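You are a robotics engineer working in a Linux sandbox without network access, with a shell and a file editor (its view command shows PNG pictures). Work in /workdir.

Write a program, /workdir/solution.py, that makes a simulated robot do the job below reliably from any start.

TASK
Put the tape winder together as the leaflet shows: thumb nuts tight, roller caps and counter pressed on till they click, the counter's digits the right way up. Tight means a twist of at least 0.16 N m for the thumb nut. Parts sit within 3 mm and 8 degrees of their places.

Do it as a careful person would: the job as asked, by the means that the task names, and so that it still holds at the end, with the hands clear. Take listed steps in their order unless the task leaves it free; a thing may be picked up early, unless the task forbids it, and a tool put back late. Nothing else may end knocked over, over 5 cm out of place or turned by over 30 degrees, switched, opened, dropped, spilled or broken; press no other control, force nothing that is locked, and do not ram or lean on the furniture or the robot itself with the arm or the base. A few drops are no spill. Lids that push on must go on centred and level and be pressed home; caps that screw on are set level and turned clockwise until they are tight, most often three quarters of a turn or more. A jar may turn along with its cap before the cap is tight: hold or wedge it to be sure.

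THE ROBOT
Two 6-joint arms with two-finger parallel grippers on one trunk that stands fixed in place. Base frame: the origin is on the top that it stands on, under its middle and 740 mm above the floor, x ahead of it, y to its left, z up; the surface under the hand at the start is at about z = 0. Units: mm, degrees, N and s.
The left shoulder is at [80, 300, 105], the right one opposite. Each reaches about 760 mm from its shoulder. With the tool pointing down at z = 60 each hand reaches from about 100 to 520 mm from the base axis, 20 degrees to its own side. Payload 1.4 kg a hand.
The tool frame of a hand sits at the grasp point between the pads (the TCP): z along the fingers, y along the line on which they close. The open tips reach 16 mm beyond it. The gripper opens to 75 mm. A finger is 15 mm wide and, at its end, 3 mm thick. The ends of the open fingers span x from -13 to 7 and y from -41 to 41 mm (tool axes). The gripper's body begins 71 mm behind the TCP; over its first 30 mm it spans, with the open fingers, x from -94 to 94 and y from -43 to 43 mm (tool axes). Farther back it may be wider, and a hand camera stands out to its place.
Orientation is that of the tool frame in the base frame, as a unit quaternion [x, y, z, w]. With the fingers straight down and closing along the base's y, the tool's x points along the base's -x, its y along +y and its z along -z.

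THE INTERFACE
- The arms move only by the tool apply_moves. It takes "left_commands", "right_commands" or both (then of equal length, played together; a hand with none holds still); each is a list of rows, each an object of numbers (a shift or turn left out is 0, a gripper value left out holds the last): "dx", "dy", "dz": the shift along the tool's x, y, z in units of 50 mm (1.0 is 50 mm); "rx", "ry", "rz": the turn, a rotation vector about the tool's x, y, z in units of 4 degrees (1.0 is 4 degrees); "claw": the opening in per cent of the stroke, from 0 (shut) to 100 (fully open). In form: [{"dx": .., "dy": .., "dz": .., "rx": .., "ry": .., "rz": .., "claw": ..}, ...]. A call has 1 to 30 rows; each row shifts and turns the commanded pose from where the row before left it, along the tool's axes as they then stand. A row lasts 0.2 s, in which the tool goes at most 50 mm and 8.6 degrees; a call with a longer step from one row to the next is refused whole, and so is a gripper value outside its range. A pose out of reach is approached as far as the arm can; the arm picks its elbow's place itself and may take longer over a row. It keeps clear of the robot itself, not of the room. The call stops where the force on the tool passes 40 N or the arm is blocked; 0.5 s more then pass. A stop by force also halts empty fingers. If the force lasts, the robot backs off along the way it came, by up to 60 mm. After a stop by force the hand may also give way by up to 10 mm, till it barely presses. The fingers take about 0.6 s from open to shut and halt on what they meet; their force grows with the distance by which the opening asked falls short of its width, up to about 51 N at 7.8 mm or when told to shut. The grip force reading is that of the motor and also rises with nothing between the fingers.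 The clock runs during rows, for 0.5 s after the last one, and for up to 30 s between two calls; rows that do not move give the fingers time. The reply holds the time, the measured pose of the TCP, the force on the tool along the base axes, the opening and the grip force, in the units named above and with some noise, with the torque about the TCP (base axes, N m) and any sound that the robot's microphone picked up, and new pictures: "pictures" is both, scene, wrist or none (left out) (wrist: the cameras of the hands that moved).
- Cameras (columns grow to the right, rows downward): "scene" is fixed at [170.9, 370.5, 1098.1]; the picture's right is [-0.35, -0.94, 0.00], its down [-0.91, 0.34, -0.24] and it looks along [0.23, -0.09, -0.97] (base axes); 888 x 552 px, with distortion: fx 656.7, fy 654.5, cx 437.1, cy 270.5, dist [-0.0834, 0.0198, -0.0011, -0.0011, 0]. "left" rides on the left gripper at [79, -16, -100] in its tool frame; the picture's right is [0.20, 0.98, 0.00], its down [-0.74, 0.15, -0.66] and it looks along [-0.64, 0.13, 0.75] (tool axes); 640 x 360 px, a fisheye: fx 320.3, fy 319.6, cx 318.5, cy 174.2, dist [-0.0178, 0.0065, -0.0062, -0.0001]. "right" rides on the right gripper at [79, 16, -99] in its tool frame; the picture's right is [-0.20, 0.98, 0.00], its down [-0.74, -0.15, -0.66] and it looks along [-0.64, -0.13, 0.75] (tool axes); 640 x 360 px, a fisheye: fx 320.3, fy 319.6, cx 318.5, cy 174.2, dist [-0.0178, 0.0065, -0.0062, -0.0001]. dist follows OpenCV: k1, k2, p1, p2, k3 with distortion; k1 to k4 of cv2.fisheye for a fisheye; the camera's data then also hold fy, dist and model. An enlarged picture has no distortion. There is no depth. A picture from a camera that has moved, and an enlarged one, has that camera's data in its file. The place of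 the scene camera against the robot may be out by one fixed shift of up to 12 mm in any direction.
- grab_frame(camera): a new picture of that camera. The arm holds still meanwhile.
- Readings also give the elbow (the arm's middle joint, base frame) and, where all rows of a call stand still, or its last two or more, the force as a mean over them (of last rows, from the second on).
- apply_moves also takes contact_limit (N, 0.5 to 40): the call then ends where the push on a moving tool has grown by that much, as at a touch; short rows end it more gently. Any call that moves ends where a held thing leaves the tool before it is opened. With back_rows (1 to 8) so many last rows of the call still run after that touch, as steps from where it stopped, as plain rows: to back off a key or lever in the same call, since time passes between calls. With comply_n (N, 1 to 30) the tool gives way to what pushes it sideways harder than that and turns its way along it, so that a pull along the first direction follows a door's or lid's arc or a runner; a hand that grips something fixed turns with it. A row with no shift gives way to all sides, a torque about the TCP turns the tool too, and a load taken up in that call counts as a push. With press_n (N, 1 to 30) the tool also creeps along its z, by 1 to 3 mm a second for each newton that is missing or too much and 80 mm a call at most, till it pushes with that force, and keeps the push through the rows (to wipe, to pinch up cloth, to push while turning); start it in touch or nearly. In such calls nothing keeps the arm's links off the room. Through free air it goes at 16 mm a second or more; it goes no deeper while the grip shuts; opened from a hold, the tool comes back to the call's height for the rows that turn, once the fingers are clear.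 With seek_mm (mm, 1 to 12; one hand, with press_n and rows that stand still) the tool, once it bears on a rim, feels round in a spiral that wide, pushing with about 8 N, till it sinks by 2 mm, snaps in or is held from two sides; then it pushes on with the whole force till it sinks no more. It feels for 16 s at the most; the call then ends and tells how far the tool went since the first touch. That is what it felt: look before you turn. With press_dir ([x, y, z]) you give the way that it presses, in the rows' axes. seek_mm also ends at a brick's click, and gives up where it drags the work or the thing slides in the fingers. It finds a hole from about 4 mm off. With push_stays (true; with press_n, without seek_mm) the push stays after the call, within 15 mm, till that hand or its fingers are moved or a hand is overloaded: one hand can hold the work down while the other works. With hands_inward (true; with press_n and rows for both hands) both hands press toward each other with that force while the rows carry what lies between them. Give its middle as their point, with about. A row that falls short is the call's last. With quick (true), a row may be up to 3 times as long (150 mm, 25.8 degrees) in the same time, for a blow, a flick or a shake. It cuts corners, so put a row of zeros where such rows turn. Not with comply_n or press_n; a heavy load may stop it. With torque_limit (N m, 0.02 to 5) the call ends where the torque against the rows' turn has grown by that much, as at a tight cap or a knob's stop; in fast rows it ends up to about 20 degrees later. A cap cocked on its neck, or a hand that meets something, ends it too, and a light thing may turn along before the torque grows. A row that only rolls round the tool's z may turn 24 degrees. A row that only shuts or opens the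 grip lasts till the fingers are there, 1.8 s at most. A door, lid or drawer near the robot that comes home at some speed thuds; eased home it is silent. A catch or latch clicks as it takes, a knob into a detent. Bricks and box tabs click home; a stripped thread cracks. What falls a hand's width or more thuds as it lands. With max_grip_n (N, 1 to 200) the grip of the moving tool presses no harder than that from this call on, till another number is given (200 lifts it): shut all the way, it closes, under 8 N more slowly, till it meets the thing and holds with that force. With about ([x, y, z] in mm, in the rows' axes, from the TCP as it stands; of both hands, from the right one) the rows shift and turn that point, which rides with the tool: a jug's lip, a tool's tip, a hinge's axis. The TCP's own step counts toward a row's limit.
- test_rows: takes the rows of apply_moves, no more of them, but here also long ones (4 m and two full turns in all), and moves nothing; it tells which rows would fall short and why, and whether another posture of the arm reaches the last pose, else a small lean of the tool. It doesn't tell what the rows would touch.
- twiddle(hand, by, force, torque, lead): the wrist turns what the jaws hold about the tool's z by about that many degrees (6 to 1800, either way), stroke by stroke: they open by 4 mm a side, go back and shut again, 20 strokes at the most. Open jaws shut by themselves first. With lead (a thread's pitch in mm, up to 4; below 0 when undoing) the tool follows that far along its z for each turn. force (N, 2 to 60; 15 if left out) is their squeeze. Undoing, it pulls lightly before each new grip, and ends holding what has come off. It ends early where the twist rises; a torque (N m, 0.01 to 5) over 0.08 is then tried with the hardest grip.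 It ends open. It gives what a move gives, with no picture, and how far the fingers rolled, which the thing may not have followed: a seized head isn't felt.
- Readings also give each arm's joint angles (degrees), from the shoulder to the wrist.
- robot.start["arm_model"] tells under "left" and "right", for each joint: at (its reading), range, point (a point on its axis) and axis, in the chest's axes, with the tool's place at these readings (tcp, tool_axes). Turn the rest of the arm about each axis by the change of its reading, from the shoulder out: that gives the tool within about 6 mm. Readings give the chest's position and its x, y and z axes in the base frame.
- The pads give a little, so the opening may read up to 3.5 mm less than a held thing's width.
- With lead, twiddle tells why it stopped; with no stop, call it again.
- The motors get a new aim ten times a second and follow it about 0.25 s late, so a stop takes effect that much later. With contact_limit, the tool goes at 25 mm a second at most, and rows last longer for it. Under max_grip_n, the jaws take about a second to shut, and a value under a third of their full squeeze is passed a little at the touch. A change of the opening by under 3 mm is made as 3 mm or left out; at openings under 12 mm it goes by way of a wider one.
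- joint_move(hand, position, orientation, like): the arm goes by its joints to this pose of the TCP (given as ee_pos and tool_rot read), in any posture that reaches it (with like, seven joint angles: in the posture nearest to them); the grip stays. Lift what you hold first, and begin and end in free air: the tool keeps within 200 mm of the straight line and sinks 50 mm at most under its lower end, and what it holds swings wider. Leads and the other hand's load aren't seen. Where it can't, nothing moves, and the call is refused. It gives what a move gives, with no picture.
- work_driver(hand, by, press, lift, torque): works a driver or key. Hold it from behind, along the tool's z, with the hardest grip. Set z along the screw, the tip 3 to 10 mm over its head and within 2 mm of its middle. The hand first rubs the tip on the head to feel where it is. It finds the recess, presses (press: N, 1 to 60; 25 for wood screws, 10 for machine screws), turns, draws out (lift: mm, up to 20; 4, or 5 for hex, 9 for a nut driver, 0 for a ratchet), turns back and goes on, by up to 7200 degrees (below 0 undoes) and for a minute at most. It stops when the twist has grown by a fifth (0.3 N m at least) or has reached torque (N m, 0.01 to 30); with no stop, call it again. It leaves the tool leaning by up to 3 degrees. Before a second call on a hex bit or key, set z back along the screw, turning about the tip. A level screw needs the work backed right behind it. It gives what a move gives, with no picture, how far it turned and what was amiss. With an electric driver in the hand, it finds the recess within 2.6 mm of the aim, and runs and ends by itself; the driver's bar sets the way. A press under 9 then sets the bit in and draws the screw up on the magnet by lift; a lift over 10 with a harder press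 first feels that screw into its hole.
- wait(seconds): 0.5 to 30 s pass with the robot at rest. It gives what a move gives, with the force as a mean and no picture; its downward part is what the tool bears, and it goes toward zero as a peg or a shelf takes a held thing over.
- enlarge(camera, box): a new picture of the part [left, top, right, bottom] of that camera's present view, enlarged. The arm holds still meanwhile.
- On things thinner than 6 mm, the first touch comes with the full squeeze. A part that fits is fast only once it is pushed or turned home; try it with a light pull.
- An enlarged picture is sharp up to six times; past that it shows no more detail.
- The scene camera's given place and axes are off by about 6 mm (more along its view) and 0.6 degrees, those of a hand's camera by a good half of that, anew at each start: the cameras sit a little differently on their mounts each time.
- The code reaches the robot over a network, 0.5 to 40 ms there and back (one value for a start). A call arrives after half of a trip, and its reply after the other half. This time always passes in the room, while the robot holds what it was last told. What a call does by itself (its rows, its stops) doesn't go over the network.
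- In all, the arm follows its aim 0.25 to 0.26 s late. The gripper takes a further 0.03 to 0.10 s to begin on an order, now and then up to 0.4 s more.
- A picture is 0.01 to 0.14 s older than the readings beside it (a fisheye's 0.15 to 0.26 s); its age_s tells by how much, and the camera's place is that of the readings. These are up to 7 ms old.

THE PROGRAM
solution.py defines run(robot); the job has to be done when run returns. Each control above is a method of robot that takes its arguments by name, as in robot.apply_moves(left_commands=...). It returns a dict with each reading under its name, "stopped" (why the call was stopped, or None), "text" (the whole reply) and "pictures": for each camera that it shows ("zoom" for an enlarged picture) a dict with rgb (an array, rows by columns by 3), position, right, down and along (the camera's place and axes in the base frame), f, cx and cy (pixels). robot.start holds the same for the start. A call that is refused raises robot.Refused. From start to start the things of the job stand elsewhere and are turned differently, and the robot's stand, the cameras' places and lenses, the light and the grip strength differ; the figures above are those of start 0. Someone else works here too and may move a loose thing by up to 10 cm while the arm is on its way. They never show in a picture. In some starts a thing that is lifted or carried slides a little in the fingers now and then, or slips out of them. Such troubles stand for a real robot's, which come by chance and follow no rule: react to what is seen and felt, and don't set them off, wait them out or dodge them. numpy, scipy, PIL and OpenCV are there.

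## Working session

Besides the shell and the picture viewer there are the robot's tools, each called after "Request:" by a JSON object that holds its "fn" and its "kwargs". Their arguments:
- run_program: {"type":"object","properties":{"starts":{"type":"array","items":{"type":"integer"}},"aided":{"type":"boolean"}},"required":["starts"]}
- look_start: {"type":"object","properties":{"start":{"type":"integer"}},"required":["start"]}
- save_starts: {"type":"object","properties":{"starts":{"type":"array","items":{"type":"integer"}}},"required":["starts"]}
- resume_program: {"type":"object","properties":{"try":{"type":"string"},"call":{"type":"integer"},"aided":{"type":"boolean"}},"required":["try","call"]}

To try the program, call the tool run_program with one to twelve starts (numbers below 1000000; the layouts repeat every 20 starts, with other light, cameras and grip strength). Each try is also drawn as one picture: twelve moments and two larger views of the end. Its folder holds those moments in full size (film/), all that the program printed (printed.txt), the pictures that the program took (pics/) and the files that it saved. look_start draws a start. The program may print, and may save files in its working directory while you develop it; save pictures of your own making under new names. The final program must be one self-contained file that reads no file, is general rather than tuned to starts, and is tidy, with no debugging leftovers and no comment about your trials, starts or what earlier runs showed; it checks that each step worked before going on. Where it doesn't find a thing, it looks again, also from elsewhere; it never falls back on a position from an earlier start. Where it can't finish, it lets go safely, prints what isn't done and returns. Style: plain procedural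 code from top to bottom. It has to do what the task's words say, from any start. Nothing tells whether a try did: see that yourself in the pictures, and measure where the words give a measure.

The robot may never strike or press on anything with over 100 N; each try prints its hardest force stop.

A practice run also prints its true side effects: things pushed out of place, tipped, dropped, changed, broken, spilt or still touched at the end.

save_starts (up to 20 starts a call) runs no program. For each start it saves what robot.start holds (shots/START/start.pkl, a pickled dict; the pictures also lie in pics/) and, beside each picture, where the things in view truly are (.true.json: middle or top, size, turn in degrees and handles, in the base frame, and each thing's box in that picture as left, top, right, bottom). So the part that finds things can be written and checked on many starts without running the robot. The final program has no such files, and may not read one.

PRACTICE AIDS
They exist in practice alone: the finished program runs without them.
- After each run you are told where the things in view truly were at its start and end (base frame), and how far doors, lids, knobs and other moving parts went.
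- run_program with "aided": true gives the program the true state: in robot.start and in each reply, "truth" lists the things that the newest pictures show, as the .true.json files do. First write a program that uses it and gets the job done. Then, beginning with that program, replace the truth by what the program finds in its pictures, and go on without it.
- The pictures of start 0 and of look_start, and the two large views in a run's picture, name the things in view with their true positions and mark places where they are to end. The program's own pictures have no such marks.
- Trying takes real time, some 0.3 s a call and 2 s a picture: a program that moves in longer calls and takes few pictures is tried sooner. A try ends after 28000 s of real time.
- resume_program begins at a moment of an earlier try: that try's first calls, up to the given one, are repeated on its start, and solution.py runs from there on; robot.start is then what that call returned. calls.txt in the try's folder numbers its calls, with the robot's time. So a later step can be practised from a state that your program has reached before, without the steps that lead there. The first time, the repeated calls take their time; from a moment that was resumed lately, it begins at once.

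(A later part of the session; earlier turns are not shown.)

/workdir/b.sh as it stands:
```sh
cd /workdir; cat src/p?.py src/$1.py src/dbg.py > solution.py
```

```bash
cd /workdir; cat src/p5.py src/p6.py
```

```text
# ---------------------------------------------------------------- planning a grasp

SET_DOWN_TILTS = range(-35, 42, 4)


def grasp_pose(part, yaw, tilt, side=0):
    """The tool's pose with a standing or leaning part's axis between the pads and the fingertips at the part's height
    for that, or with a fallen part's thickest place between the pads."""
    T = hand_pose((0, 0, 0), yaw, tilt, side)
    tips = apply(T, [(x, y * grip_width(part, yaw) / 2, 16) for x in (-6, 7) for y in (-1, 1)])[:, 2].min()
    if fallen(part):
        place = apply(part.pose, (0, 0, 0.6 * part.height)) - apply(T, (0, 0, 10))
        return shift(*place[:2], max(place[2], lowest(part.form, part.pose) + 2.5 - tips)) @ T
    pinch = apply(T, (0.6 + 0.15 * (tilt - 20), 0, 16))
    return part.pose @ turn(2, -heading(part.pose[:3, 0])) @ shift(-pinch[0], -pinch[1], part.grip_z - tips) @ T


def fallen(part):
    return lean(part.pose) > 33


def grip_width(part, yaw):
    """The part's width between fingers that face along yaw."""
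    if part.name == 'counter':
        return 32 if abs(turn(2, yaw)[:3, 1] @ part.pose[:3, 1]) > 0.7 else 40
    return 24 if 'flange' in part.name else 2 * part.reach


def within_reach(T):
    """Whether the arm reaches T with something to spare."""
    outward = polar(bearing(T[:3, 3]), 10, 0) - polar(0, 0, 0)
    return all(readings_for(shift(*spare) @ T) is not None for spare in (outward + (0, 0, 6), -outward))


def awkwardness(T, room):
    """A cost for working at T with that much room round the hand."""
    away = abs(wrap(heading(T[:3, 1]) - 90 - bearing(T[:3, 3])))
    return away / 10 + away**2 / 1000 + 1.5 * max(0, 16 - room) if room > 4 else np.inf


def grasp_cost(part, T, yaw):
    """A cost for taking a part with the tool at T, which grows where a fingertip comes down near a tray's rim."""
    gap = min(75, grip_width(part, yaw) + 18)
    tips = apply(T, [(x, side * (gap / 2 + 2), 17) for x in (-6, 7) for side in (-1, 1)])
    near_rim = max(0, 8 - off_rims(tips).min()) * (tips[:, 2].min() < RIM_HEIGHT + 4)
    return awkwardness(T, clearance(T, gap, part)) + 3 * near_rim if within_reach(T) else np.inf


def off_upright(part, T):
    """How far a part at T is from standing; a ring may stand on either end."""
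    return min(lean(T), 180 - lean(T)) if part.name in ('full roll', 'empty core', 'guide roller') else lean(T)


def plan_placing(part, grip, width, job):
    """The cost of the best way to seat a part that is held so, and its turn on the seat."""
    options = []
    for spin in [0] if part.keyed else range(0, 360, 10):
        T = S.base.pose @ job.seat @ turn(2, spin) @ inv(grip)
        swung = [S.base.pose @ job.seat @ turn(2, spin + side * job.swing) @ inv(grip) for side in (-1, 1)]
        if all(within_reach(P) and within_reach(shift(0, 0, job.top + 10) @ P) for P in [T] + swung):
            room = min(clearance(T, width + 12, part), clearance(shift(0, 0, job.mouth) @ T, width, part))
            options.append((awkwardness(T, room), spin))
    return min(options, default=(np.inf, None))


def plan_grasp(part, job, steepest):
    """The best yaw, tilt and sideways tilt to take a part for a job, or None."""
    yaws = bearing(part.pose[:3, 3]) + np.arange(-70, 71, 10)
    if part.name == 'counter':
        yaws = heading(part.pose[:3, 0]) + np.arange(0, 360, 90)
    options = []
    for tilt in range(10, steepest + 1, 3):
        for yaw in yaws:
            for side in (0, -5, 5, -10, 10) if part.name == 'counter' else (0,):
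                cost = grasp_cost(part, grasp_pose(part, yaw, tilt, side), yaw)
                options.append((cost + 0.5 * abs(tilt - 16) + 0.7 * abs(side), yaw, tilt, side))
    best, choice = np.inf, None
    for cost, yaw, tilt, side in sorted(options):
        if cost < best:
            grip = inv(grasp_pose(part, yaw, tilt)) @ part.pose
            cost += plan_placing(part, grip, grip_width(part, yaw), job)[0]
        if cost < best:
            best, choice = cost, (yaw, tilt, side)
    note('plan', part.name, choice, best)
    return choice


def plan_righting(part):
    """The best yaw, tilt and sideways tilt to take a fallen part so that the hand can turn it upright, or None."""
    yaws = bearing(part.pose[:3, 3]) + np.arange(-60, 61, 15)
    if lean(part.pose) < 160:
        yaws = heading(part.pose[:3, 2]) + np.array([0, 180])
    elif part.name == 'counter':
        yaws = heading(part.pose[:3, 0]) + np.arange(0, 360, 90)
    options = []
    for yaw in yaws:
        for tilt in range(-35, 41, 5):
            for side in range(-30, 31, 10):
                T = grasp_pose(part, yaw, tilt, side)
                cost = grasp_cost(part, T, yaw)
                if cost < np.inf:
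                    left = min(off_upright(part, hand_pose((0, 0, 0), 0, turned_to) @ inv(T) @ part.pose)
                               for turned_to in SET_DOWN_TILTS)
                    options.append((max(left, 15) + 0.3 * cost + abs(side), yaw, tilt, side))
    note('righting', part.name, min(options, default=None))
    return min(options)[1:] if options else None


def plan_setting_down():
    """The tool's pose that sets the held part on the table in front of the base, as nearly upright as it can."""
    options = []
    for spot in apply(S.base.pose, [(x, y, 0) for x in (40, -20, -80, -140) for y in (-150, -175)]):
        for yaw in bearing(spot) + np.array([0, 25, 50]):
            for tilt in SET_DOWN_TILTS:
                T = hand_pose((0, 0, 0), yaw, tilt)
                floor = min(lowest(S.held.form, T @ S.grip), apply(T, [(-6, 0, 17), (7, 0, 17)])[:, 2].min() - 1)
                T = shift(*spot[:2] - (T @ S.grip)[:2, 3], -floor) @ T
                options.append((off_upright(S.held, T @ S.grip) + 0.1 * abs(wrap(yaw - bearing(spot))) + 0.02 * radius(spot), T))
    for _, T in sorted(options, key=lambda option: option[0]):
        if within_reach(T) and clearance(T, S.width + 12) > 6 and way_clearance(shift(0, 0, 22) @ T) > 6:
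            return T
    raise Trouble('there is no place to set the ' + S.held.name + ' down')


def job(name, place, z, mouth, inside, play, top=0, cant=0, swing=0):
    """Where a part goes on the base. Its foot meets its guide at the height mouth, with that much play, is on the
    guide below the height inside, and has to clear the height top before. It is offered with a cant, and needs room
    for a swing to both sides. The job keeps the heights as counted from the seat."""
    return SimpleNamespace(name=name, seat=shift(*place, z), mouth=mouth - z, inside=inside - z, play=play,
                           top=max(mouth, top) - z, cant=cant, swing=swing)


JOBS = ([job('counter', SOCKET, 14, 21.85, 19.5, 1.1)] +
        [job('lower flange', place, 17.5, 67.1, 65, 1.5) for place in SPINDLES] +
        [job('empty core', SPINDLES[1], 20.5, 37.5, 35, 1.1, top=67, cant=8),
         job('full roll', SPINDLES[0], 20.5, 37.5, 35, 1.1, top=67, cant=8),
         job('upper flange', SPINDLES[0], 40.7, 67.1, 65, 1.5),
         job('crank flange', SPINDLES[1], 40.7, 67.1, 65, 1.5)] +
        [job('thumb nut', place, 58.3, 67.1, 66.7, 1, swing=40) for place in SPINDLES] +
        [job('guide roller', place, 17.5, 51.9, 49.5, 1.1) for place in PINS] +
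        [job('roller cap', place, 44, 51.9, 50.9, 1) for place in PINS])


# ---------------------------------------------------------------- taking a part

def joint_shifts(point, goal):
    """The turns of the waist, shoulder and wrist that bring a point on the hand to a goal, and the way in mm
    that each of them makes up."""
    carried = apply(inv(S.tool), point)
    joints = np.eye(6)[[0, 1, 3]]
    rates = np.array([apply(true_pose(S.q + 0.1 * unit), carried) - point for unit in joints]).T / 0.1
    turns = np.linalg.solve(rates, goal - point)
    return turns[:, None] * joints, turns * np.linalg.norm(rates, axis=0)


def settle(point, goal, tolerances):
    """Brings a point on the hand to a goal. Joints stick and jump, so each one that is too far off backs away and
    creeps in from the same side every time, until it comes to rest near enough."""
    carried = apply(inv(S.tool), point)
    for _ in range(4):
        turns, ways = joint_shifts(apply(S.tool, carried), goal)
        off = np.abs(ways) > tolerances
        if not off.any():
            return
        moving = turns[off].any(0)
        goal_q = S.q + turns[off].sum(0)
        end = goal_q + moving * (FRICTION + BACKLASH + S.bias)
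        start = end - moving * (2 * (FRICTION + BACKLASH) + RUN_UP)
        run_up = [end - moving * RUN_UP * share for share in np.linspace(0.9, 0, 7)]
        command([start, start] + run_up + [end], 12)
        S.bias = np.clip(S.bias + 0.5 * moving * (goal_q - S.q), -0.5, 0.5)
        note('   settle', ways, '->', joint_shifts(apply(S.tool, carried), goal)[1], S.bias)


def look_at_loose(part, slack):
    """Updates a loose part's pose from a close picture; tells whether it was seen there."""
    picture = close_picture(apply(part.pose, outer_points(part.form)), 2.5 * slack + 10)
    T, share = fit_loose(picture, part, 2.5, 0.2, slack) if lean(part.pose) < 4 else (None, 0)
    if share < 0.7:
        leaning = fit_loose(picture, part, 5, 5, slack)
        T, share = leaning if leaning[1] > share + 0.08 else (T, share)
    seen = share > 0.55 and colour_misfit(picture, part, T) < 2.2
    note('loose', part.name, T[:3, 3], 'moved', T[:3, 3] - part.pose[:3, 3], 'lean', lean(T), share, colour_misfit(picture, part, T)) if share else 0
    if seen:
        part.pose = T
    return seen


def follow(part, slack):
    """Updates a loose part's pose; if it has gone, looks for it and gives up this try."""
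    if not look_at_loose(part, slack):
        forget(part)
        rise(40)
        search(part.name, part.pose[:3, 3])
        raise Trouble('the ' + part.name + ' was not where it had been')


def look_in_hand():
    """Updates the held part's pose in the fingers; it may have slid, swung or been rolled by the pads."""
    part, spin = S.held, 2 if S.held.keyed else 0.01
    expected = S.tool @ S.grip
    picture = close_picture(apply(expected, outer_points(part.form)), 25)
    T, share = fit_thing(picture, part, expected, (2, 2, 2, 2, 2, spin), 2.5)
    pinch = hand_pose(apply(S.tool, (0, 0, 10)), heading(S.tool[:3, 1]) - 90, 0)
    for slide in (shift(0, 0, 5), turn(1, 10), turn(1, -10), turn(0, 7), turn(0, -7), turn(1, 22), turn(1, -22),
                  shift(0, 0, 10)):
        if share < 0.75:
            other = fit_thing(picture, part, pinch @ slide @ inv(pinch) @ expected, (3, 2, 4, 4, 6, 2 * spin), 3)
            T, share = other if other[1] > share + 0.05 else (T, share)
    note('held', part.name, untwist(inv(expected) @ T), share)
    if share < 0.5 or not holding():
        raise Trouble('the ' + part.name + ' was not seen in the fingers')
    S.grip = inv(S.tool) @ T


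def holding():
    return S.width - 5 < S.gap < S.width + 3


def take(part, yaw, tilt, side):
    S.width, was_fallen = grip_width(part, yaw), fallen(part)
    set_claw(S.width + 18)
    T = grasp_pose(part, yaw, tilt, side)
    travel(true_pose(raised(T, T[2, 3] + part.height - part.grip_z + 18)))
    follow(part, 6)
    if fallen(part) != was_fallen:
        raise Trouble('the ' + part.name + ' does not lie as it seemed to')
    T = grasp_pose(part, yaw, tilt, side)
    steer([raised(T, T[2, 3] + 16), need(shift(0, 0, 4) @ T)], step=12)
    for _ in range(3):
        follow(part, 3)
        goal = grasp_pose(part, yaw, tilt, side)[:3, 3]
        ways = joint_shifts(S.tool[:3, 3], goal)[1]
        if (np.abs(ways) < 2).all():
            break
        settle(S.tool[:3, 3], goal, (1.8, 1.4, 1.6))
        if (np.abs(ways) < 7).all():
            break
    note('grasp miss', untwist(inv(S.tool) @ grasp_pose(part, yaw, tilt, side)))
    set_claw(0, part.squeeze)
    note('gap', S.gap, S.width, S.reply['left_finger_force'])
    if not holding():
        set_claw(S.width + 18)
        raise Trouble('the fingers did not close on the ' + part.name)
    if not part.keyed:
        part.pose = part.pose @ turn(2, heading(part.pose[:3, :3].T @ S.tool[:3, 1]) - 90)
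    S.held, S.grip = part, inv(S.tool) @ part.pose
    S.grip = shift(0, -apply(S.grip, (0, 0, part.grip_z + 5))[1], 0) @ S.grip


def lift():
    """Lifts the held part clear, also of anything on the base that it may have fallen on, and looks at it."""
    foot = S.tool @ S.grip
    rise(max(25, (72 - foot[2, 3]) * over_plate(foot)))
    look_in_hand()


def let_go():
    """Opens the fingers, takes them clear and returns the part that they held."""
    part = S.held
    relax()
    part.pose, S.held = S.tool @ S.grip, None
    set_claw(S.width + 12)
    rise(40)
    return part


def set_down():
    """Sets the held part on the table and returns it."""
    T = plan_setting_down()
    note('set down', T[:3, 3], lean(T @ S.grip))
    travel(true_pose(raised(T, T[2, 3] + 25)))
    steer([need(shift(0, 0, 10) @ T), need(shift(0, 0, 2) @ T)], step=5)
    bear((0, 0, -1.5))
    return let_go()


# ---------------------------------------------------------------- putting a part on

def look_at_base():
    """Updates the poses of the base and of all that is on it, and returns the picture."""
    picture = box_picture(130, 0, 510, 230)
    T, share = fit_thing(picture, S.base, upright(S.base.pose), (3, 3, 1.5, 0.3, 0.3, 1), 3)
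    note('base', untwist(inv(upright(S.base.pose)) @ T), share)
    if share < 0.5:
        rise(40)
        search_base()
        raise Trouble('the base was not where it had been')
    place_base(T)
    return picture


def look_at_work():
    """Updates the poses of the base and of the held part."""
    expected = S.tool @ S.grip
    T, share = fit_thing(look_at_base(), S.held, expected, (0.5, 0.5, 0.5, 0.5, 0.5, 0.5), 1.5)
    note('held?', untwist(inv(expected) @ T), share)
    if share < 0.6 or np.abs(untwist(inv(expected) @ T)).max() > 0.35 or not holding():
        look_in_hand()


def over_seat(job, spin, height, cant=0):
    """The tool's pose with the held part at a height over its seat, canted towards the hand."""
    return S.base.pose @ job.seat @ shift(0, 0, height) @ turn(2, spin) @ turn(1, -cant) @ inv(S.grip)


def off_seat(job):
    """The held part's pose as seen from its seat."""
    return inv(S.base.pose @ job.seat) @ S.tool @ S.grip


def way_to_mouth(job):
    """A canted ring aims a little short, so that its low side dips past the hub's edge."""
    aim = apply(S.base.pose @ job.seat, (0, 0, job.mouth)) - 0.2 * job.cant * (S.tool @ S.grip)[:3, 0]
    return joint_shifts((S.tool @ S.grip)[:3, 3], aim)


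def line_up(job, spin):
    """Brings the held part to where the shoulder alone will lower it onto its guide."""
    steer([need(over_seat(job, spin, job.mouth + 9, job.cant))], step=10)
    for _ in range(6):
        look_at_work()
        turns, ways = way_to_mouth(job)
        askew = angle_between(S.tool, over_seat(job, spin, 0, job.cant))
        note('line up', ways, 'askew', askew)
        if askew > 3:
            steer([need(over_seat(job, spin, job.mouth + 9, job.cant))], step=10)
        elif np.hypot(ways[0], ways[2]) < job.play and ways[1] > 1:
            return
        else:
            goal = true_pose(S.q + turns[0] + turns[2] + turns[1] * (1 - 7 / ways[1])) @ S.grip
            settle((S.tool @ S.grip)[:3, 3], goal[:3, 3], (0.6 * job.play, 3, 0.6 * job.play))
    raise Trouble('the ' + job.name + ' could not be lined up')


def bear(*forces):
    """Leads the joints so that the held part pushes with each of these forces in turn."""
    leads = [lead_for(S.q, force, S.grip[:3, 3]) for force in forces]
    command([S.q + lead + FRICTION * np.clip(lead, -1, 1) for lead in leads for _ in range(3)], step=12)


def relax():
    command([S.q] * 2, step=12)


def on_guide(job):
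    x, y, z = off_seat(job)[:3, 3]
    return z < job.inside and np.hypot(x, y) < 1.2 + 0.6 * (job.inside - z)


def put_on(job):
    """Carries the held part to its guide and lowers it onto that."""
    lift()
    spin = plan_placing(S.held, S.grip, S.gap, job)[1]
    if spin is None:
        raise Trouble('the ' + job.name + ' cannot be put on as it lies in the fingers')
    travel(true_pose(raised(over_seat(job, spin, job.top + 16), 0)))
    look_at_work()
    if job.top > job.mouth:
        steer([need(over_seat(job, spin, job.top + 7))], step=10)
    for _ in range(6):
        line_up(job, spin)
        turns, ways = way_to_mouth(job)
        steer([S.q + turns[1] * (1 + 8 / ways[1])], step=3)
        if job.cant:
            bear(2.5 * (S.tool @ S.grip)[:3, 0] + (0, 0, -4))
        if off_seat(job)[2, 3] > job.inside - 2.5:
            look_at_work()
        note('lowered', untwist(off_seat(job)), 'inside', job.inside, S.reply['left_contact_force'])
        if on_guide(job):
            return
    raise Trouble('the ' + job.name + ' did not find its guide')


def spin_on_seat(job):
    return heading(off_seat(job)[:3, 0])


def slide_home(job):
    """Lowers the held part along its guide, and jiggles it where it sticks."""
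    spin = 0 if S.held.keyed else spin_on_seat(job)
    for _ in range(9):
        height = off_seat(job)[2, 3]
        heights = np.linspace(height, max(height - 14, 0), 4)[1:]
        steer([need(over_seat(job, spin, z)) for z in heights], step=5, pause=False, push=(0, 0, -3))
        note('down', untwist(off_seat(job)), S.reply['left_contact_force'])
        if off_seat(job)[2, 3] < 2:
            return
        if off_seat(job)[2, 3] > height - 2:
            bear((3, 0, -2), (-3, 0, -2), (0, 3, -2), (0, -3, -2), (0, 0, -2))


def press_home(job):
    """Presses the held part down, harder and harder, till it clicks."""
    spin = 0 if S.held.keyed else spin_on_seat(job)
    steer([need(over_seat(job, spin, max(off_seat(job)[2, 3] - 4, 1)))], step=5, pause=False, push=(0, 0, -3))
    set_claw(0)
    for force in (10, 16, 21, 26, 30, 34, 37, 42):
        if S.clicked:
            return
        bear((0, 0, -force))
        note('press', force, S.reply['left_contact_force'], untwist(off_seat(job)))
    if not S.clicked:
        raise Trouble('the ' + job.name + ' did not click')


def stroke_ends(job, spin):
    """How far the hand can swing round the held nut to both sides."""
    def free(spin):
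        return all(within_reach(T) and clearance(T, S.width + 12, S.held) > 4
                   for T in (over_seat(job, spin, 0), over_seat(job, spin, job.mouth)))

    first = last = spin
    while first < spin + 60 and free(first + 10):
        first += 10
    while last > spin - 60 and free(last - 10):
        last -= 10
    return first, last


def regrip(job, grip, spin, height, force):
    """Opens the fingers, swings them back round the nut and shuts them again."""
    relax()
    set_claw(S.width + 12)
    S.grip = grip
    spins = np.linspace(spin - (spin - spin_on_seat(job)) % 360, spin, 14)[1:]
    steer([need(over_seat(job, turned_to, height)) for turned_to in spins], pause=False)
    set_claw(0, force)
    S.grip = inv(S.tool) @ S.base.pose @ job.seat @ shift(0, 0, height) @ turn(2, spin)
    if not holding():
        raise Trouble('the fingers did not close on the thumb nut')


def screw_home(job):
    """Turns the held nut clockwise, stroke by stroke, till it resists at its seat, and then tightens it."""
    grip, spin, height = S.grip, spin_on_seat(job), off_seat(job)[2, 3]
    first, last = stroke_ends(job, spin)
    set_claw(0, 14)
    for stroke in range(int(4000 / max(first - last, 40))):
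        try:
            steer([need(over_seat(job, turned_to, height)) for turned_to in np.arange(spin - 5, last - 1, -5)],
                  pause=False, push=(0, 0, -3), torque_limit=0.18)
            height -= THREAD_PITCH * (spin - last) / 360
            resists = False
        except Stop:
            resists = 'torque' in S.reply['stopped']
        if resists or stroke % 4 == 0:
            relax()
            look_at_work()
            note('stroke', stroke, first - last, 'expected', height, untwist(off_seat(job)), resists)
            height = off_seat(job)[2, 3]
        if (resists or height < -0.2) and height < 1:
            regrip(job, grip, spin_on_seat(job) + max(wrap(first - 10 - spin_on_seat(job)), 1), height, 40)
            if tighten(job, height, last):
                return
        spin = first
        regrip(job, grip, spin, height, 14)
    raise Trouble('the thumb nut did not come tight')


def tighten(job, height, last):
    """Turns the nut on in small steps till the twist is well over what is asked, or the stroke is used up."""
    spin = spin_on_seat(job)
    for turned_to in spin - np.arange(1.5, min((spin - last) % 360, 45), 1.5):
        steer([need(over_seat(job, turned_to, height))], pause=False, push=(0, 0, -2))
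        twist_on_nut = S.reply['left_wrist_torque'][2]
        note('   tighten', turned_to, spin_on_seat(job), twist_on_nut, (S.aim - S.q)[5])
        if twist_on_nut > TIGHT and (S.q - S.aim)[5] * STIFFNESS[5] > TIGHT:
            return True
    return False
```

```bash
cd /workdir; cat src/p7.py src/p8.py src/t0.py src/t12.py src/t14.py src/dbg.py; ls runs | tail -20
```

```text
# ---------------------------------------------------------------- drawing a far part nearer

def free_spots(part):
    """Nearer places to which a part can slide in a straight line without meeting a tray's rim or another thing."""
    start, ticks = part.pose[:3, 3], np.arange(-160, 161, 10)
    spots = start + [(x, y, 0) for x in ticks for y in ticks if radius(start + (x, y, 0)) < radius(start) - 12]
    ways = np.linspace(start, spots, 24)
    room = np.min([off_rims(ways), (np.abs(apply(inv(S.base.pose), ways)[..., :2]) - (135, 80)).max(-1)] +
                  [np.linalg.norm((ways - other.pose[:3, 3])[..., :2], axis=-1) - other.reach
                   for other in S.things[1:] if other is not part], axis=0) - part.reach - 5
    return spots[(room >= np.minimum(room[0] - 1, 0)).all(0) & (room[-1] > 0)]


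def fingertip_pose(point, tilt, roll):
    """The tool's pose with the lowest corner of the shut fingers at a point."""
    T = hand_pose((0, 0, 0), bearing(point), tilt) @ turn(2, roll)
    tips = apply(T, [(x, y, 17) for x in (-6, 0.5, 7) for y in (-2.8, 2.8)])
    return shift(*(point - np.r_[tips[:, :2].mean(0), tips[:, 2].min()])) @ T


def finger_place(part, tilt, roll):
    """Where a fingertip can drag a part: on the near side of a flange's disc, in a ring's hole, else on the top.
    None if that is out of reach."""
    foot = part.pose[:3, 3]
    places = [foot + (0, 0, part.height - 5 * (part.name in ('full roll', 'empty core')))]
    if 'flange' in part.name:
        places = [polar(bearing(foot), radius(foot) - inset, foot[2] + 3) for inset in range(27, 41, 2)]
    return next((place for place in places
                 if readings_for(fingertip_pose(place + (0, 0, 4), tilt, roll)) is not None), None)


def plan_drag(part):
    """The tilt and roll of the hand, and the way for the part, that bring it nearest, or None. A finger that lies
    flatter than these attitudes allow does not touch with its pad, and slides."""
    foot, options = part.pose[:3, 3], []
    find_tray(look_towards(polar(bearing(foot), radius(foot) - 50, 0)), 0)
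    attitudes = [(tilt, roll) for tilt in (25, 30, 35, 40) for roll in (0, -45, -90, 90)]
    spots = free_spots(part)
    for tilt, roll in attitudes + [(42, -98), (42, 98), (44, -107), (44, 107)]:
        start = finger_place(part, tilt, roll)
        if start is not None and clearance(fingertip_pose(start, tilt, roll), 0, part) > 5:
            awkward = 0.3 * tilt + 0.03 * abs(roll) + 2 * (radius(foot) - radius(start))
            awkward += 10 * (not within_reach(fingertip_pose(start, tilt, roll)))
            options += [(max(radius(spot), 550) + 0.15 * np.linalg.norm(spot - foot) + awkward, tilt, roll, start, spot - foot)
                        for spot in spots]
    for _, tilt, roll, start, way in sorted(options, key=lambda option: option[0]):
        if all(clearance(fingertip_pose(start + share * way, tilt, roll), 0, part) > 7 for share in (1, 0.7, 0.35)):
            return tilt, roll, way
    return None


def drag(part, tilt, roll, way):
    """Lays a fingertip on a part that is too far to grasp and slides it nearer, as long as it follows. The strokes
    are brisk, since the pad creeps on a slow one. The light core is only hooked, as a push would cock it."""
    note('drag', tilt, roll, way)
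    set_claw(0)
    T = fingertip_pose(finger_place(part, tilt, roll), tilt, roll)
    travel(true_pose(raised(T, T[2, 3] + 36)))
    follow(part, 8)
    start = finger_place(part, tilt, roll)
    if start is None:
        return
    T = fingertip_pose(start, tilt, roll)
    steer([raised(T, T[2, 3] + 12), need(shift(0, 0, 2) @ T)], step=10)
    length, force = np.linalg.norm(way), 0 if part.name == 'empty core' else 5
    steer([need(T)], push=(0, 0, -force))
    note('finger', (S.tool - T)[:3, 3], S.reply['left_contact_force'])
    for mark in np.linspace(12, length, int(length / 22) + 2):
        held, before = inv(S.tool) @ part.pose, part.pose
        goal = need(fingertip_pose(start + mark / length * way, tilt, roll))
        steer([goal], step=45, pause=False, push=force * (0.37 * way / length - (0, 0, 1)))
        note('finger', (S.tool - true_pose(goal))[:3, 3], S.reply['left_contact_force'])
        part.pose = shift(*(S.tool @ held - before)[:2, 3], 0) @ before
        if not look_at_loose(part, 8):
            part.pose = before
            break
        if np.linalg.norm(apply(inv(part.pose) @ S.tool, (0, 0, 17))[:2]) > part.reach - 3 or lean(part.pose) > 8:
            break
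    relax()
    rise(35)


# ---------------------------------------------------------------- the job

def nearest_loose(name):
    return min([part for part in known(name) if part.seat is None], default=None, key=lambda part: radius(part.pose[:3, 3]))


def find_again(part):
    forget(part)
    search(part.name, part.pose[:3, 3])


def fetch(job):
    """Takes the nearest loose part for a job, after standing it up if it has fallen over, or drawing it nearer if it
    is too far."""
    if not nearest_loose(job.name):
        search(job.name, S.base.pose[:3, 3])
    for _ in range(6):
        part = nearest_loose(job.name)
        grasp = plan_righting(part) if fallen(part) else plan_grasp(part, job, 34 if part.reach > 27 else 46)
        if grasp and fallen(part):
            take(part, *grasp)
            lift()
            find_again(set_down())
            continue
        way = None if grasp or over_plate(part.pose) else plan_drag(part)
        if not way:
            break
        drag(part, *way)
    grasp = None if fallen(part) else grasp or plan_grasp(part, job, 46)
    if not grasp:
        raise Trouble('there is no way to take the ' + part.name)
    take(part, *grasp)


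def look_at_seat(job, part):
    """Looks for a part on its guide; if it is there, updates its pose and returns that as seen from its seat."""
    picture = look_at_base()
    seat = S.base.pose @ job.seat
    fits = []
    for height in np.arange(0, job.mouth + 3, 4):
        expected = seat @ shift(0, 0, height)
        fits.append(fit_thing(picture, part, expected, (0.7, 0.7, 3, 1.5, 1.5, 5 if part.keyed else 0.01), 2.5))
        if fits[-1][1] > 0.75:
            break
    T, share = max(fits, key=lambda fit: fit[1])
    note('on seat', part.name, untwist(inv(seat) @ T), share, colour_misfit(picture, part, T))
    if share > 0.5 and colour_misfit(picture, part, T) < 2.2:
        part.pose = T
        return inv(seat) @ T
    return None


def seated(job, part):
    T = look_at_seat(job, part)
    return T is not None and np.linalg.norm(T[:3, 3]) < 2 and angle_between(np.eye(4), T) < 6


def fit_part(job):
    """One try at a job; a part that is on its guide already is taken there."""
    if S.started:
        grasp = plan_grasp(S.started, job, 46)
        if not grasp:
            raise Trouble('there is no way to take the ' + job.name + ' again')
        take(S.started, *grasp)
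    elif not S.held:
        fetch(job)
    if not (S.started and on_guide(job)):
        S.started = None
        put_on(job)
    S.started = S.held
    {'counter': press_home, 'roller cap': press_home, 'thumb nut': screw_home}.get(job.name, slide_home)(job)
    part = let_go()
    if not seated(job, part):
        raise Trouble('the ' + job.name + ' was not seen at its place')
    part.seat = job.seat


def recover(job, keep):
    """Gets the hand clear after a trouble and finds out where the part has got to. A part that is still held well
    may be kept in the fingers."""
    part = S.held or S.started
    if S.held and not S.started:
        set_claw(0, part.squeeze)
        if holding() and keep:
            return
        if holding():
            rise(25)
            return find_again(set_down())
    if S.held:
        let_go()
    else:
        relax()
        rise(40)
    S.started = None
    if part and over_plate(part.pose):
        look_towards(apply(S.base.pose @ job.seat, (0, 0, 0)), 200)
        if look_at_seat(job, part) is not None:
            S.started = part
            return
    if part:
        find_again(part)


def do_job(job):
    S.started, S.clicked = None, False
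    for attempt in range(8):
        try:
            if attempt:
                recover(job, attempt % 2)
            fit_part(job)
            return
        except Trouble as trouble:
            note('TROUBLE', trouble)
            print('Trying again:', trouble)
    raise Trouble('the ' + job.name + ' could not be fitted')


def withdraw():
    """Lets go of what is held and takes the hand clear."""
    try:
        if S.held and not S.started and holding():
            rise(25)
            set_down()
        elif S.held:
            let_go()
        travel(hand_pose(polar(10, 200, 200), 10, 20))
    except Trouble as trouble:
        print('The hand could not withdraw fully:', trouble)


def run(robot):
    left = list(JOBS)
    try:
        begin(robot)
        calibrate_arm()
        survey()
        while left:
            note('=====', left[0].name, checkpoint(left[0].name))
            do_job(left[0])
            left.pop(0)
    except (Trouble, robot.Refused) as trouble:
        print('Giving up:', trouble)
    withdraw()
    print('Not done: ' + ', '.join(job.name for job in left) if left else 'The tape winder is put together.')
_do_job=do_job
def do_job(job):
    DBG.draw=True
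    _do_job(job)
_do_job=do_job
def do_job(job):
    DBG.draw=True
    _do_job(job)
def screw_home(job): pass
_seated=seated
def seated(job,part): return True if job.name=='thumb nut' else _seated(job,part)
_do_job=do_job
DROP=SimpleNamespace(todo=False,rng=None)
def do_job(job):
    DBG.draw=True;DROP.todo=True
    DROP.rng=DROP.rng or np.random.default_rng(int(abs(S.base.pose[0,3])*1000))
    try: _do_job(job)
    except Trouble as t:
        note('FAILED JOB',job.name);print('FAILED',job.name)
        if S.held: let_go()
        if 'flange' in job.name or job.name=='guide roller': raise
def screw_home(job): pass
_seated=seated
def seated(job,part): return True if job.name=='thumb nut' else _seated(job,part)
_lift=lift
def lift():
    _lift()
    if DROP.todo:
        DROP.todo=False;r=DROP.rng
        q=raised(S.tool,S.tool[2,3]+r.uniform(8,30));way=readings_for(hand_pose(apply(S.base.pose,(0,0,90)),0,20))-q
        w=way*r.uniform(0,.22)
        rows=[row_towards(forward(q)),row_towards(forward(q+w*.33)),dict(row_towards(forward(q+w*.66)),claw=(S.width+7)/.75),row_towards(forward(q+w))]
        note('DROP',S.held.name,(true_pose(q+w*.8)@S.grip)[:3,3])
        try: take_in(S.robot.apply_moves(left_commands=rows))
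        except S.robot.Refused: set_claw(S.width+7)
        S.aim=S.q;anchor();set_claw(0,20)
        raise Stop('dropped on purpose')
def print(*a,_p=print,**k):
    if k or 'on purpose' not in str(a[-1]): _p(*a,**k)


# ================= development hooks
import pickle,time,traceback
np.set_printoptions(precision=2,suppress=True,linewidth=200)
DBG=SimpleNamespace(draw=False,n=0,moves=[],shots=[],calls=0,cmd=np.eye(4),t0=time.time())
def note(*w):
    with open('log.txt','a') as f: print('[%d]'%DBG.calls,*[round(float(x),2) if isinstance(x,(float,np.floating)) else x for x in w],file=f)
class Spy:
    def __init__(s,r): s.r=r;s.start=r.start;s.Refused=r.Refused
    def __getattr__(s,k):
        def f(**a):
            DBG.calls+=1
            for r in a.get('left_commands',[]): DBG.cmd=DBG.cmd@twist([r.get(n,0)*u for n,u in zip(('dx','dy','dz','rx','ry','rz'),(50,50,50,4,4,4))])
            o=getattr(s.r,k)(**a)
            if k not in('enlarge','grab_frame','test_rows'):
                L=[l for l in o['text'].split('\n') if l.strip() and not l.startswith(('left joints','right joints','left_','right_','chest','t:'))]
                if 0: pass
                elif L: note('   >>',k,{x:y for x,y in a.items() if 'commands' not in x},'|',' / '.join(L))
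            return o
        return f
_take_in=take_in
def take_in(r):
    _take_in(r)
    DBG.moves.append(dict(cmd=DBG.cmd,raw=np.delete(r['left_joint angles'],2),pos=r['left_ee_pos'],rot=r['left_tool_rot'],call=DBG.calls,t=r['t'],aim=(S.q if S.aim is None else S.aim).copy(),q=S.q.copy(),tool=S.tool,F=r['left_contact_force'],M=r['left_wrist_torque'],gap=S.gap,gf=r['left_finger_force'],stopped=r['stopped'],held=S.held.name if S.held else None))
def overlay(picture,T,edges,tag):
    img=picture.image.astype(np.uint8).copy();k=1.5
    img=cv2.resize(img,None,fx=k,fy=k,interpolation=cv2.INTER_CUBIC)
    if len(edges):
        for u in project(picture,apply(T,edges[:,:3])): cv2.circle(img,tuple(np.round(((u+.5)*k-.5)*16).astype(int).tolist()),14,(255,0,255),-1,cv2.LINE_AA,4)
    cv2.putText(img,'%d c%d %s'%(DBG.n,DBG.calls,tag),(4,22),0,.8,(255,255,0),2,cv2.LINE_AA)
    cv2.imwrite('v%04d_c%d.jpg'%(DBG.n,DBG.calls),img[...,::-1],[1,88]);DBG.n+=1
_fit_thing=fit_thing
def fit_thing(picture,thing,expected,spread,slack):
    T,share=_fit_thing(picture,thing,expected,spread,slack);pictures=[picture]
    if getattr(DBG,'draw',True):
        for p in pictures: overlay(p,T,visible_edges(p,thing,T),'%s %.2f'%(thing.name,share))
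        if getattr(DBG,'keep',False): DBG.shots.append(dict(call=DBG.calls,name=thing.name,T=T,expected=expected,share=share,held=thing is S.held,pics=[{**{k:v for k,v in vars(p).items() if not k.startswith('tensor')},'image':p.image.round().astype(np.uint8)} for p in pictures]))
    return T,share
def checkpoint(tag=''):
    pickle.dump({k:v for k,v in vars(S).items() if k not in('robot','reply')},open('ck%d.pkl'%DBG.calls,'wb'))
def restore(robot,run,call):
    import glob
    d=glob.glob('/workdir/runs/%s*'%run)[0];c=max(k for k in (int(f.split('/ck')[1][:-4]) for f in glob.glob(d+'/ck*.pkl')) if k<=call)
    vars(S).update(pickle.load(open(d+'/ck%d.pkl'%c,'rb')));S.robot=robot;S.reply=robot.start;DBG.calls=call;DBG.draw=DBG.keep=True;S.command=getattr(S,'command',forward(S.aim));S.started=getattr(S,'started',None);S.clicked=getattr(S,'clicked',False)
    S.base.form=BASE
    if not hasattr(S,'trays'): S.trays={0:S.base.pose@shift(-285,76,0),1:S.base.pose@shift(285,76,0)}
    if c!=call:
        S.aim=[m for m in pickle.load(open(d+'/log.pkl','rb'))['moves'] if m['call']<=call][-1]['aim'];take_in(robot.start);anchor()
    for p in S.things:
        if p.name in KINDS: vars(p).update(vars(KINDS[p.name]))
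_run=run
def run(robot):
    try: _run(Spy(robot))
    except Exception: note(traceback.format_exc());print(traceback.format_exc()[-600:])
    note('real s',time.time()-DBG.t0,'sim t',S.reply['t'])
    pickle.dump(dict(moves=DBG.moves,shots=DBG.shots,S={k:v for k,v in vars(S).items() if k not in('robot','reply')}),open('log.pkl','wb'))
031_start9
032_start9
033_start13
034_start10
034_start12
034_start14
034_start15
034_start16
034_start9
035_start10
035_start12
035_start15
035_start9
036_start9
037_start9
038_start1
038_start3
038_start5
038_start7
off
```

```bash
cd /workdir; sh b.sh t0; nproc; free -g; ./LL 038_start1 255 345 170
```

```text
2
               total        used        free      shared  buff/cache   available
Mem:               3           0           3           0           0           3
Swap:              0           0           0
[255] loose empty core [565. 484.52 1.65] moved [-0.23 -0.16 -0.29] lean 0.27 0.96 0.69
[255] grasp miss [-2.09 -1.91 -1.47 0.13 -0.64 0.08]
[256] gap 32.9 34 12.4
[258] held empty core [ 1.02 0.17 1.02 0.1 0.02 -0. ] 0.95
[261] base [ 1.07 0.11 0.17 -0.09 -0.16 0.03] 0.89
[261] held? [-0.13 -0.06 0.02 -0.04 0.09 0. ] 0.92
[264] base [-0.94 -0.08 -0.23 -0.11 -0.18 -0.09] 0.92
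[264] held? [-0.01 -0.05 -0.05 -0.04 0.08 0. ] 0.92
[264] line up [-0.67 10.15 -1.94] askew 0.3
[268] base [ 0.43 0.6 0.06 0.04 -0.21 -0.04] 0.9
[268] held? [ 0.06 -0. -0.1 -0. 0.11 0. ] 0.89
[268] line up [0.13 6.52 0.13] askew 0.64
[271] base [-0. 0.17 0.35 0.07 -0.25 0.06] 0.91
[271] held? [-0.02 -0.03 -0.05 -0.12 0.17 -0. ] 0.92
[271] lowered [ -0.79 1.53 14.15 5.46 -4.05 110.09] inside 14.5 [-1.0, 0.5, 0.4]
[273] base [-0.72 -0.86 -0.65 -0. -0.17 0.09] 0.92
[273] held? [-0.04 -0.02 -0.03 -0.08 0.21 -0. ] 0.95
[273] line up [-0.03 10.16 -0.68] askew 0.17
[276] base [ 0.72 0.58 0.79 0.1 -0.2 -0.07] 0.89
[276] held? [-0.05 -0. 0.01 0.01 0.18 -0. ] 0.9
[276] lowered [ -0.89 1.74 17.02 6.11 -4.36 109.76] inside 14.5 [-0.1, 0.0, 1.2]
[278] base [-0.09 -0.07 -0.35 -0.09 -0.12 -0.04] 0.91
[278] held? [-0.05 -0.03 0.05 -0.01 0.07 -0. ] 0.95
[278] line up [-0.15 9.89 -1.55] askew 0.1
[280] base [-0.36 -0.28 -0.03 0.01 -0.23 0.06] 0.92
[280] held? [-0.05 -0.02 0.04 0.02 0.13 0. ] 0.93
[280] line up [-0.12 9.63 0.21] askew 0.24
[283] base [-0.08 0.35 0.2 0.16 -0.23 -0.01] 0.91
[283] held? [-0.05 -0. 0.05 0.07 0.18 0. ] 0.91
[283] lowered [ -0.85 1.85 14.24 5.79 -4.22 109.92] inside 14.5 [1.2, -1.3, 0.7]
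[285] base [ 0.7 -0.1 -0.62 -0.05 -0.24 -0.03] 0.89
[285] held? [-0.07 -0.02 0.08 0.06 0.14 0. ] 0.95
[285] line up [-0.07 10.34 0.52] askew 0.23
[288] base [-0.28 0.07 1.03 0.12 -0.19 0.03] 0.9
[288] held? [-0.06 0.01 0.09 0.17 0.1 0. ] 0.94
[288] lowered [ -0.72 1.95 15.5 5.67 -4.32 109.92] inside 14.5 [0.7, -0.5, 1.3]
[290] base [ 0.07 -0.3 -0.82 -0.06 -0.2 0.06] 0.92
[290] held? [-0.08 0. 0.13 0.17 0.04 0. ] 0.95
[290] line up [ 0.34 10.9 -0.45] askew 0.15
[293] base [-0.74 -0.23 0.54 0.13 -0.24 0.12] 0.91
[293] held? [-0. -0.07 0.21 -0.11 -0.12 -0. ] 0.93
[293] lowered [ -1.1 1.68 16.35 5.67 -4.15 109.98] inside 14.5 [-0.7, 0.0, 0.9]
[295] base [ 0.76 0.14 -0.28 -0.09 -0.25 -0.2 ] 0.91
[295] held? [ 0.01 -0.08 0.24 -0.1 -0.22 -0. ] 0.95
[295] line up [ 0.22 11.31 -1.71] askew 0.22
[297] base [ 0.18 0.76 0.33 0.09 -0.11 -0.08] 0.92
[297] held? [-0.01 -0.06 0.22 -0.08 -0.16 -0. ] 0.92
[297] line up [ 0.19 6.52 -0.97] askew 0.62
[300] base [-0.86 -0.96 -0.25 0.11 -0.24 0.28] 0.89
[300] held? [-0.02 -0.03 0.26 -0.05 -0.19 -0. ] 0.93
[300] lowered [ -0.91 1.28 14.78 5.75 -4.21 109.97] inside 14.5 [-0.7, -0.5, 0.9]
[300] TROUBLE the empty core did not find its guide
[302] set down [248.85 418.73 21.09] 0.58
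[313] plan empty core ((32.38), 16, 0) 5.74
[317] loose empty core [252.23 421.54 1.26] moved [ 0.11 -0.31 0.2 ] lean 0.3 1.0 0.53
[319] loose empty core [252.27 422.02 1.09] moved [ 0.03 0.47 -0.17] lean 0.32 1.0 0.58
[321] grasp miss [-0.23 -0.49 1.23 0.04 -0.46 0.06]
[322] gap 32.9 34 10.6
[324] held empty core [ 0.4 0.24 -0.21 0.02 -0.24 -0. ] 0.9
[327] base [-2.19 -2.51 0.78 -0.07 -0.05 0.09] 0.39
[331] base guesses [(0.40), (0.84)]
[331] TROUBLE the base was not where it had been
[334] held empty core [ 0.1 -0.01 -0.1 0.03 -0.04 -0. ] 0.88
[337] base [-0.28 -0.33 -0.12 -0.02 -0.02 -0.05] 0.9
[337] held? [-0.04 -0.07 -0.08 0.05 0.13 0. ] 0.98
[340] base [ 0.19 0.71 -0.47 -0.07 -0.12 -0.19] 0.87
[340] held? [ 0.09 -0.07 -0.17 0.01 0.09 0. ] 0.94
[340] line up [-0.26 10.81 -1.29] askew 0.35
[342] base [-0.15 -0.34 0.71 0.12 -0.06 0.12] 0.86
[342] held? [ 0.06 -0.08 -0.16 -0. 0.11 0. ] 0.95
[342] line up [-0.28 6.27 0.64] askew 0.78
[345] base [ 0.06 0.7 0.16 0.08 -0.03 0. ] 0.87
[345] held? [ 0.06 -0.1 -0.14 -0.11 0.11 -0. ] 0.95
[345] lowered [ -0.72 1.67 16.83 6.86 -3.21 119.92] inside 14.5 [-1.3, 0.5, 2.3]
```

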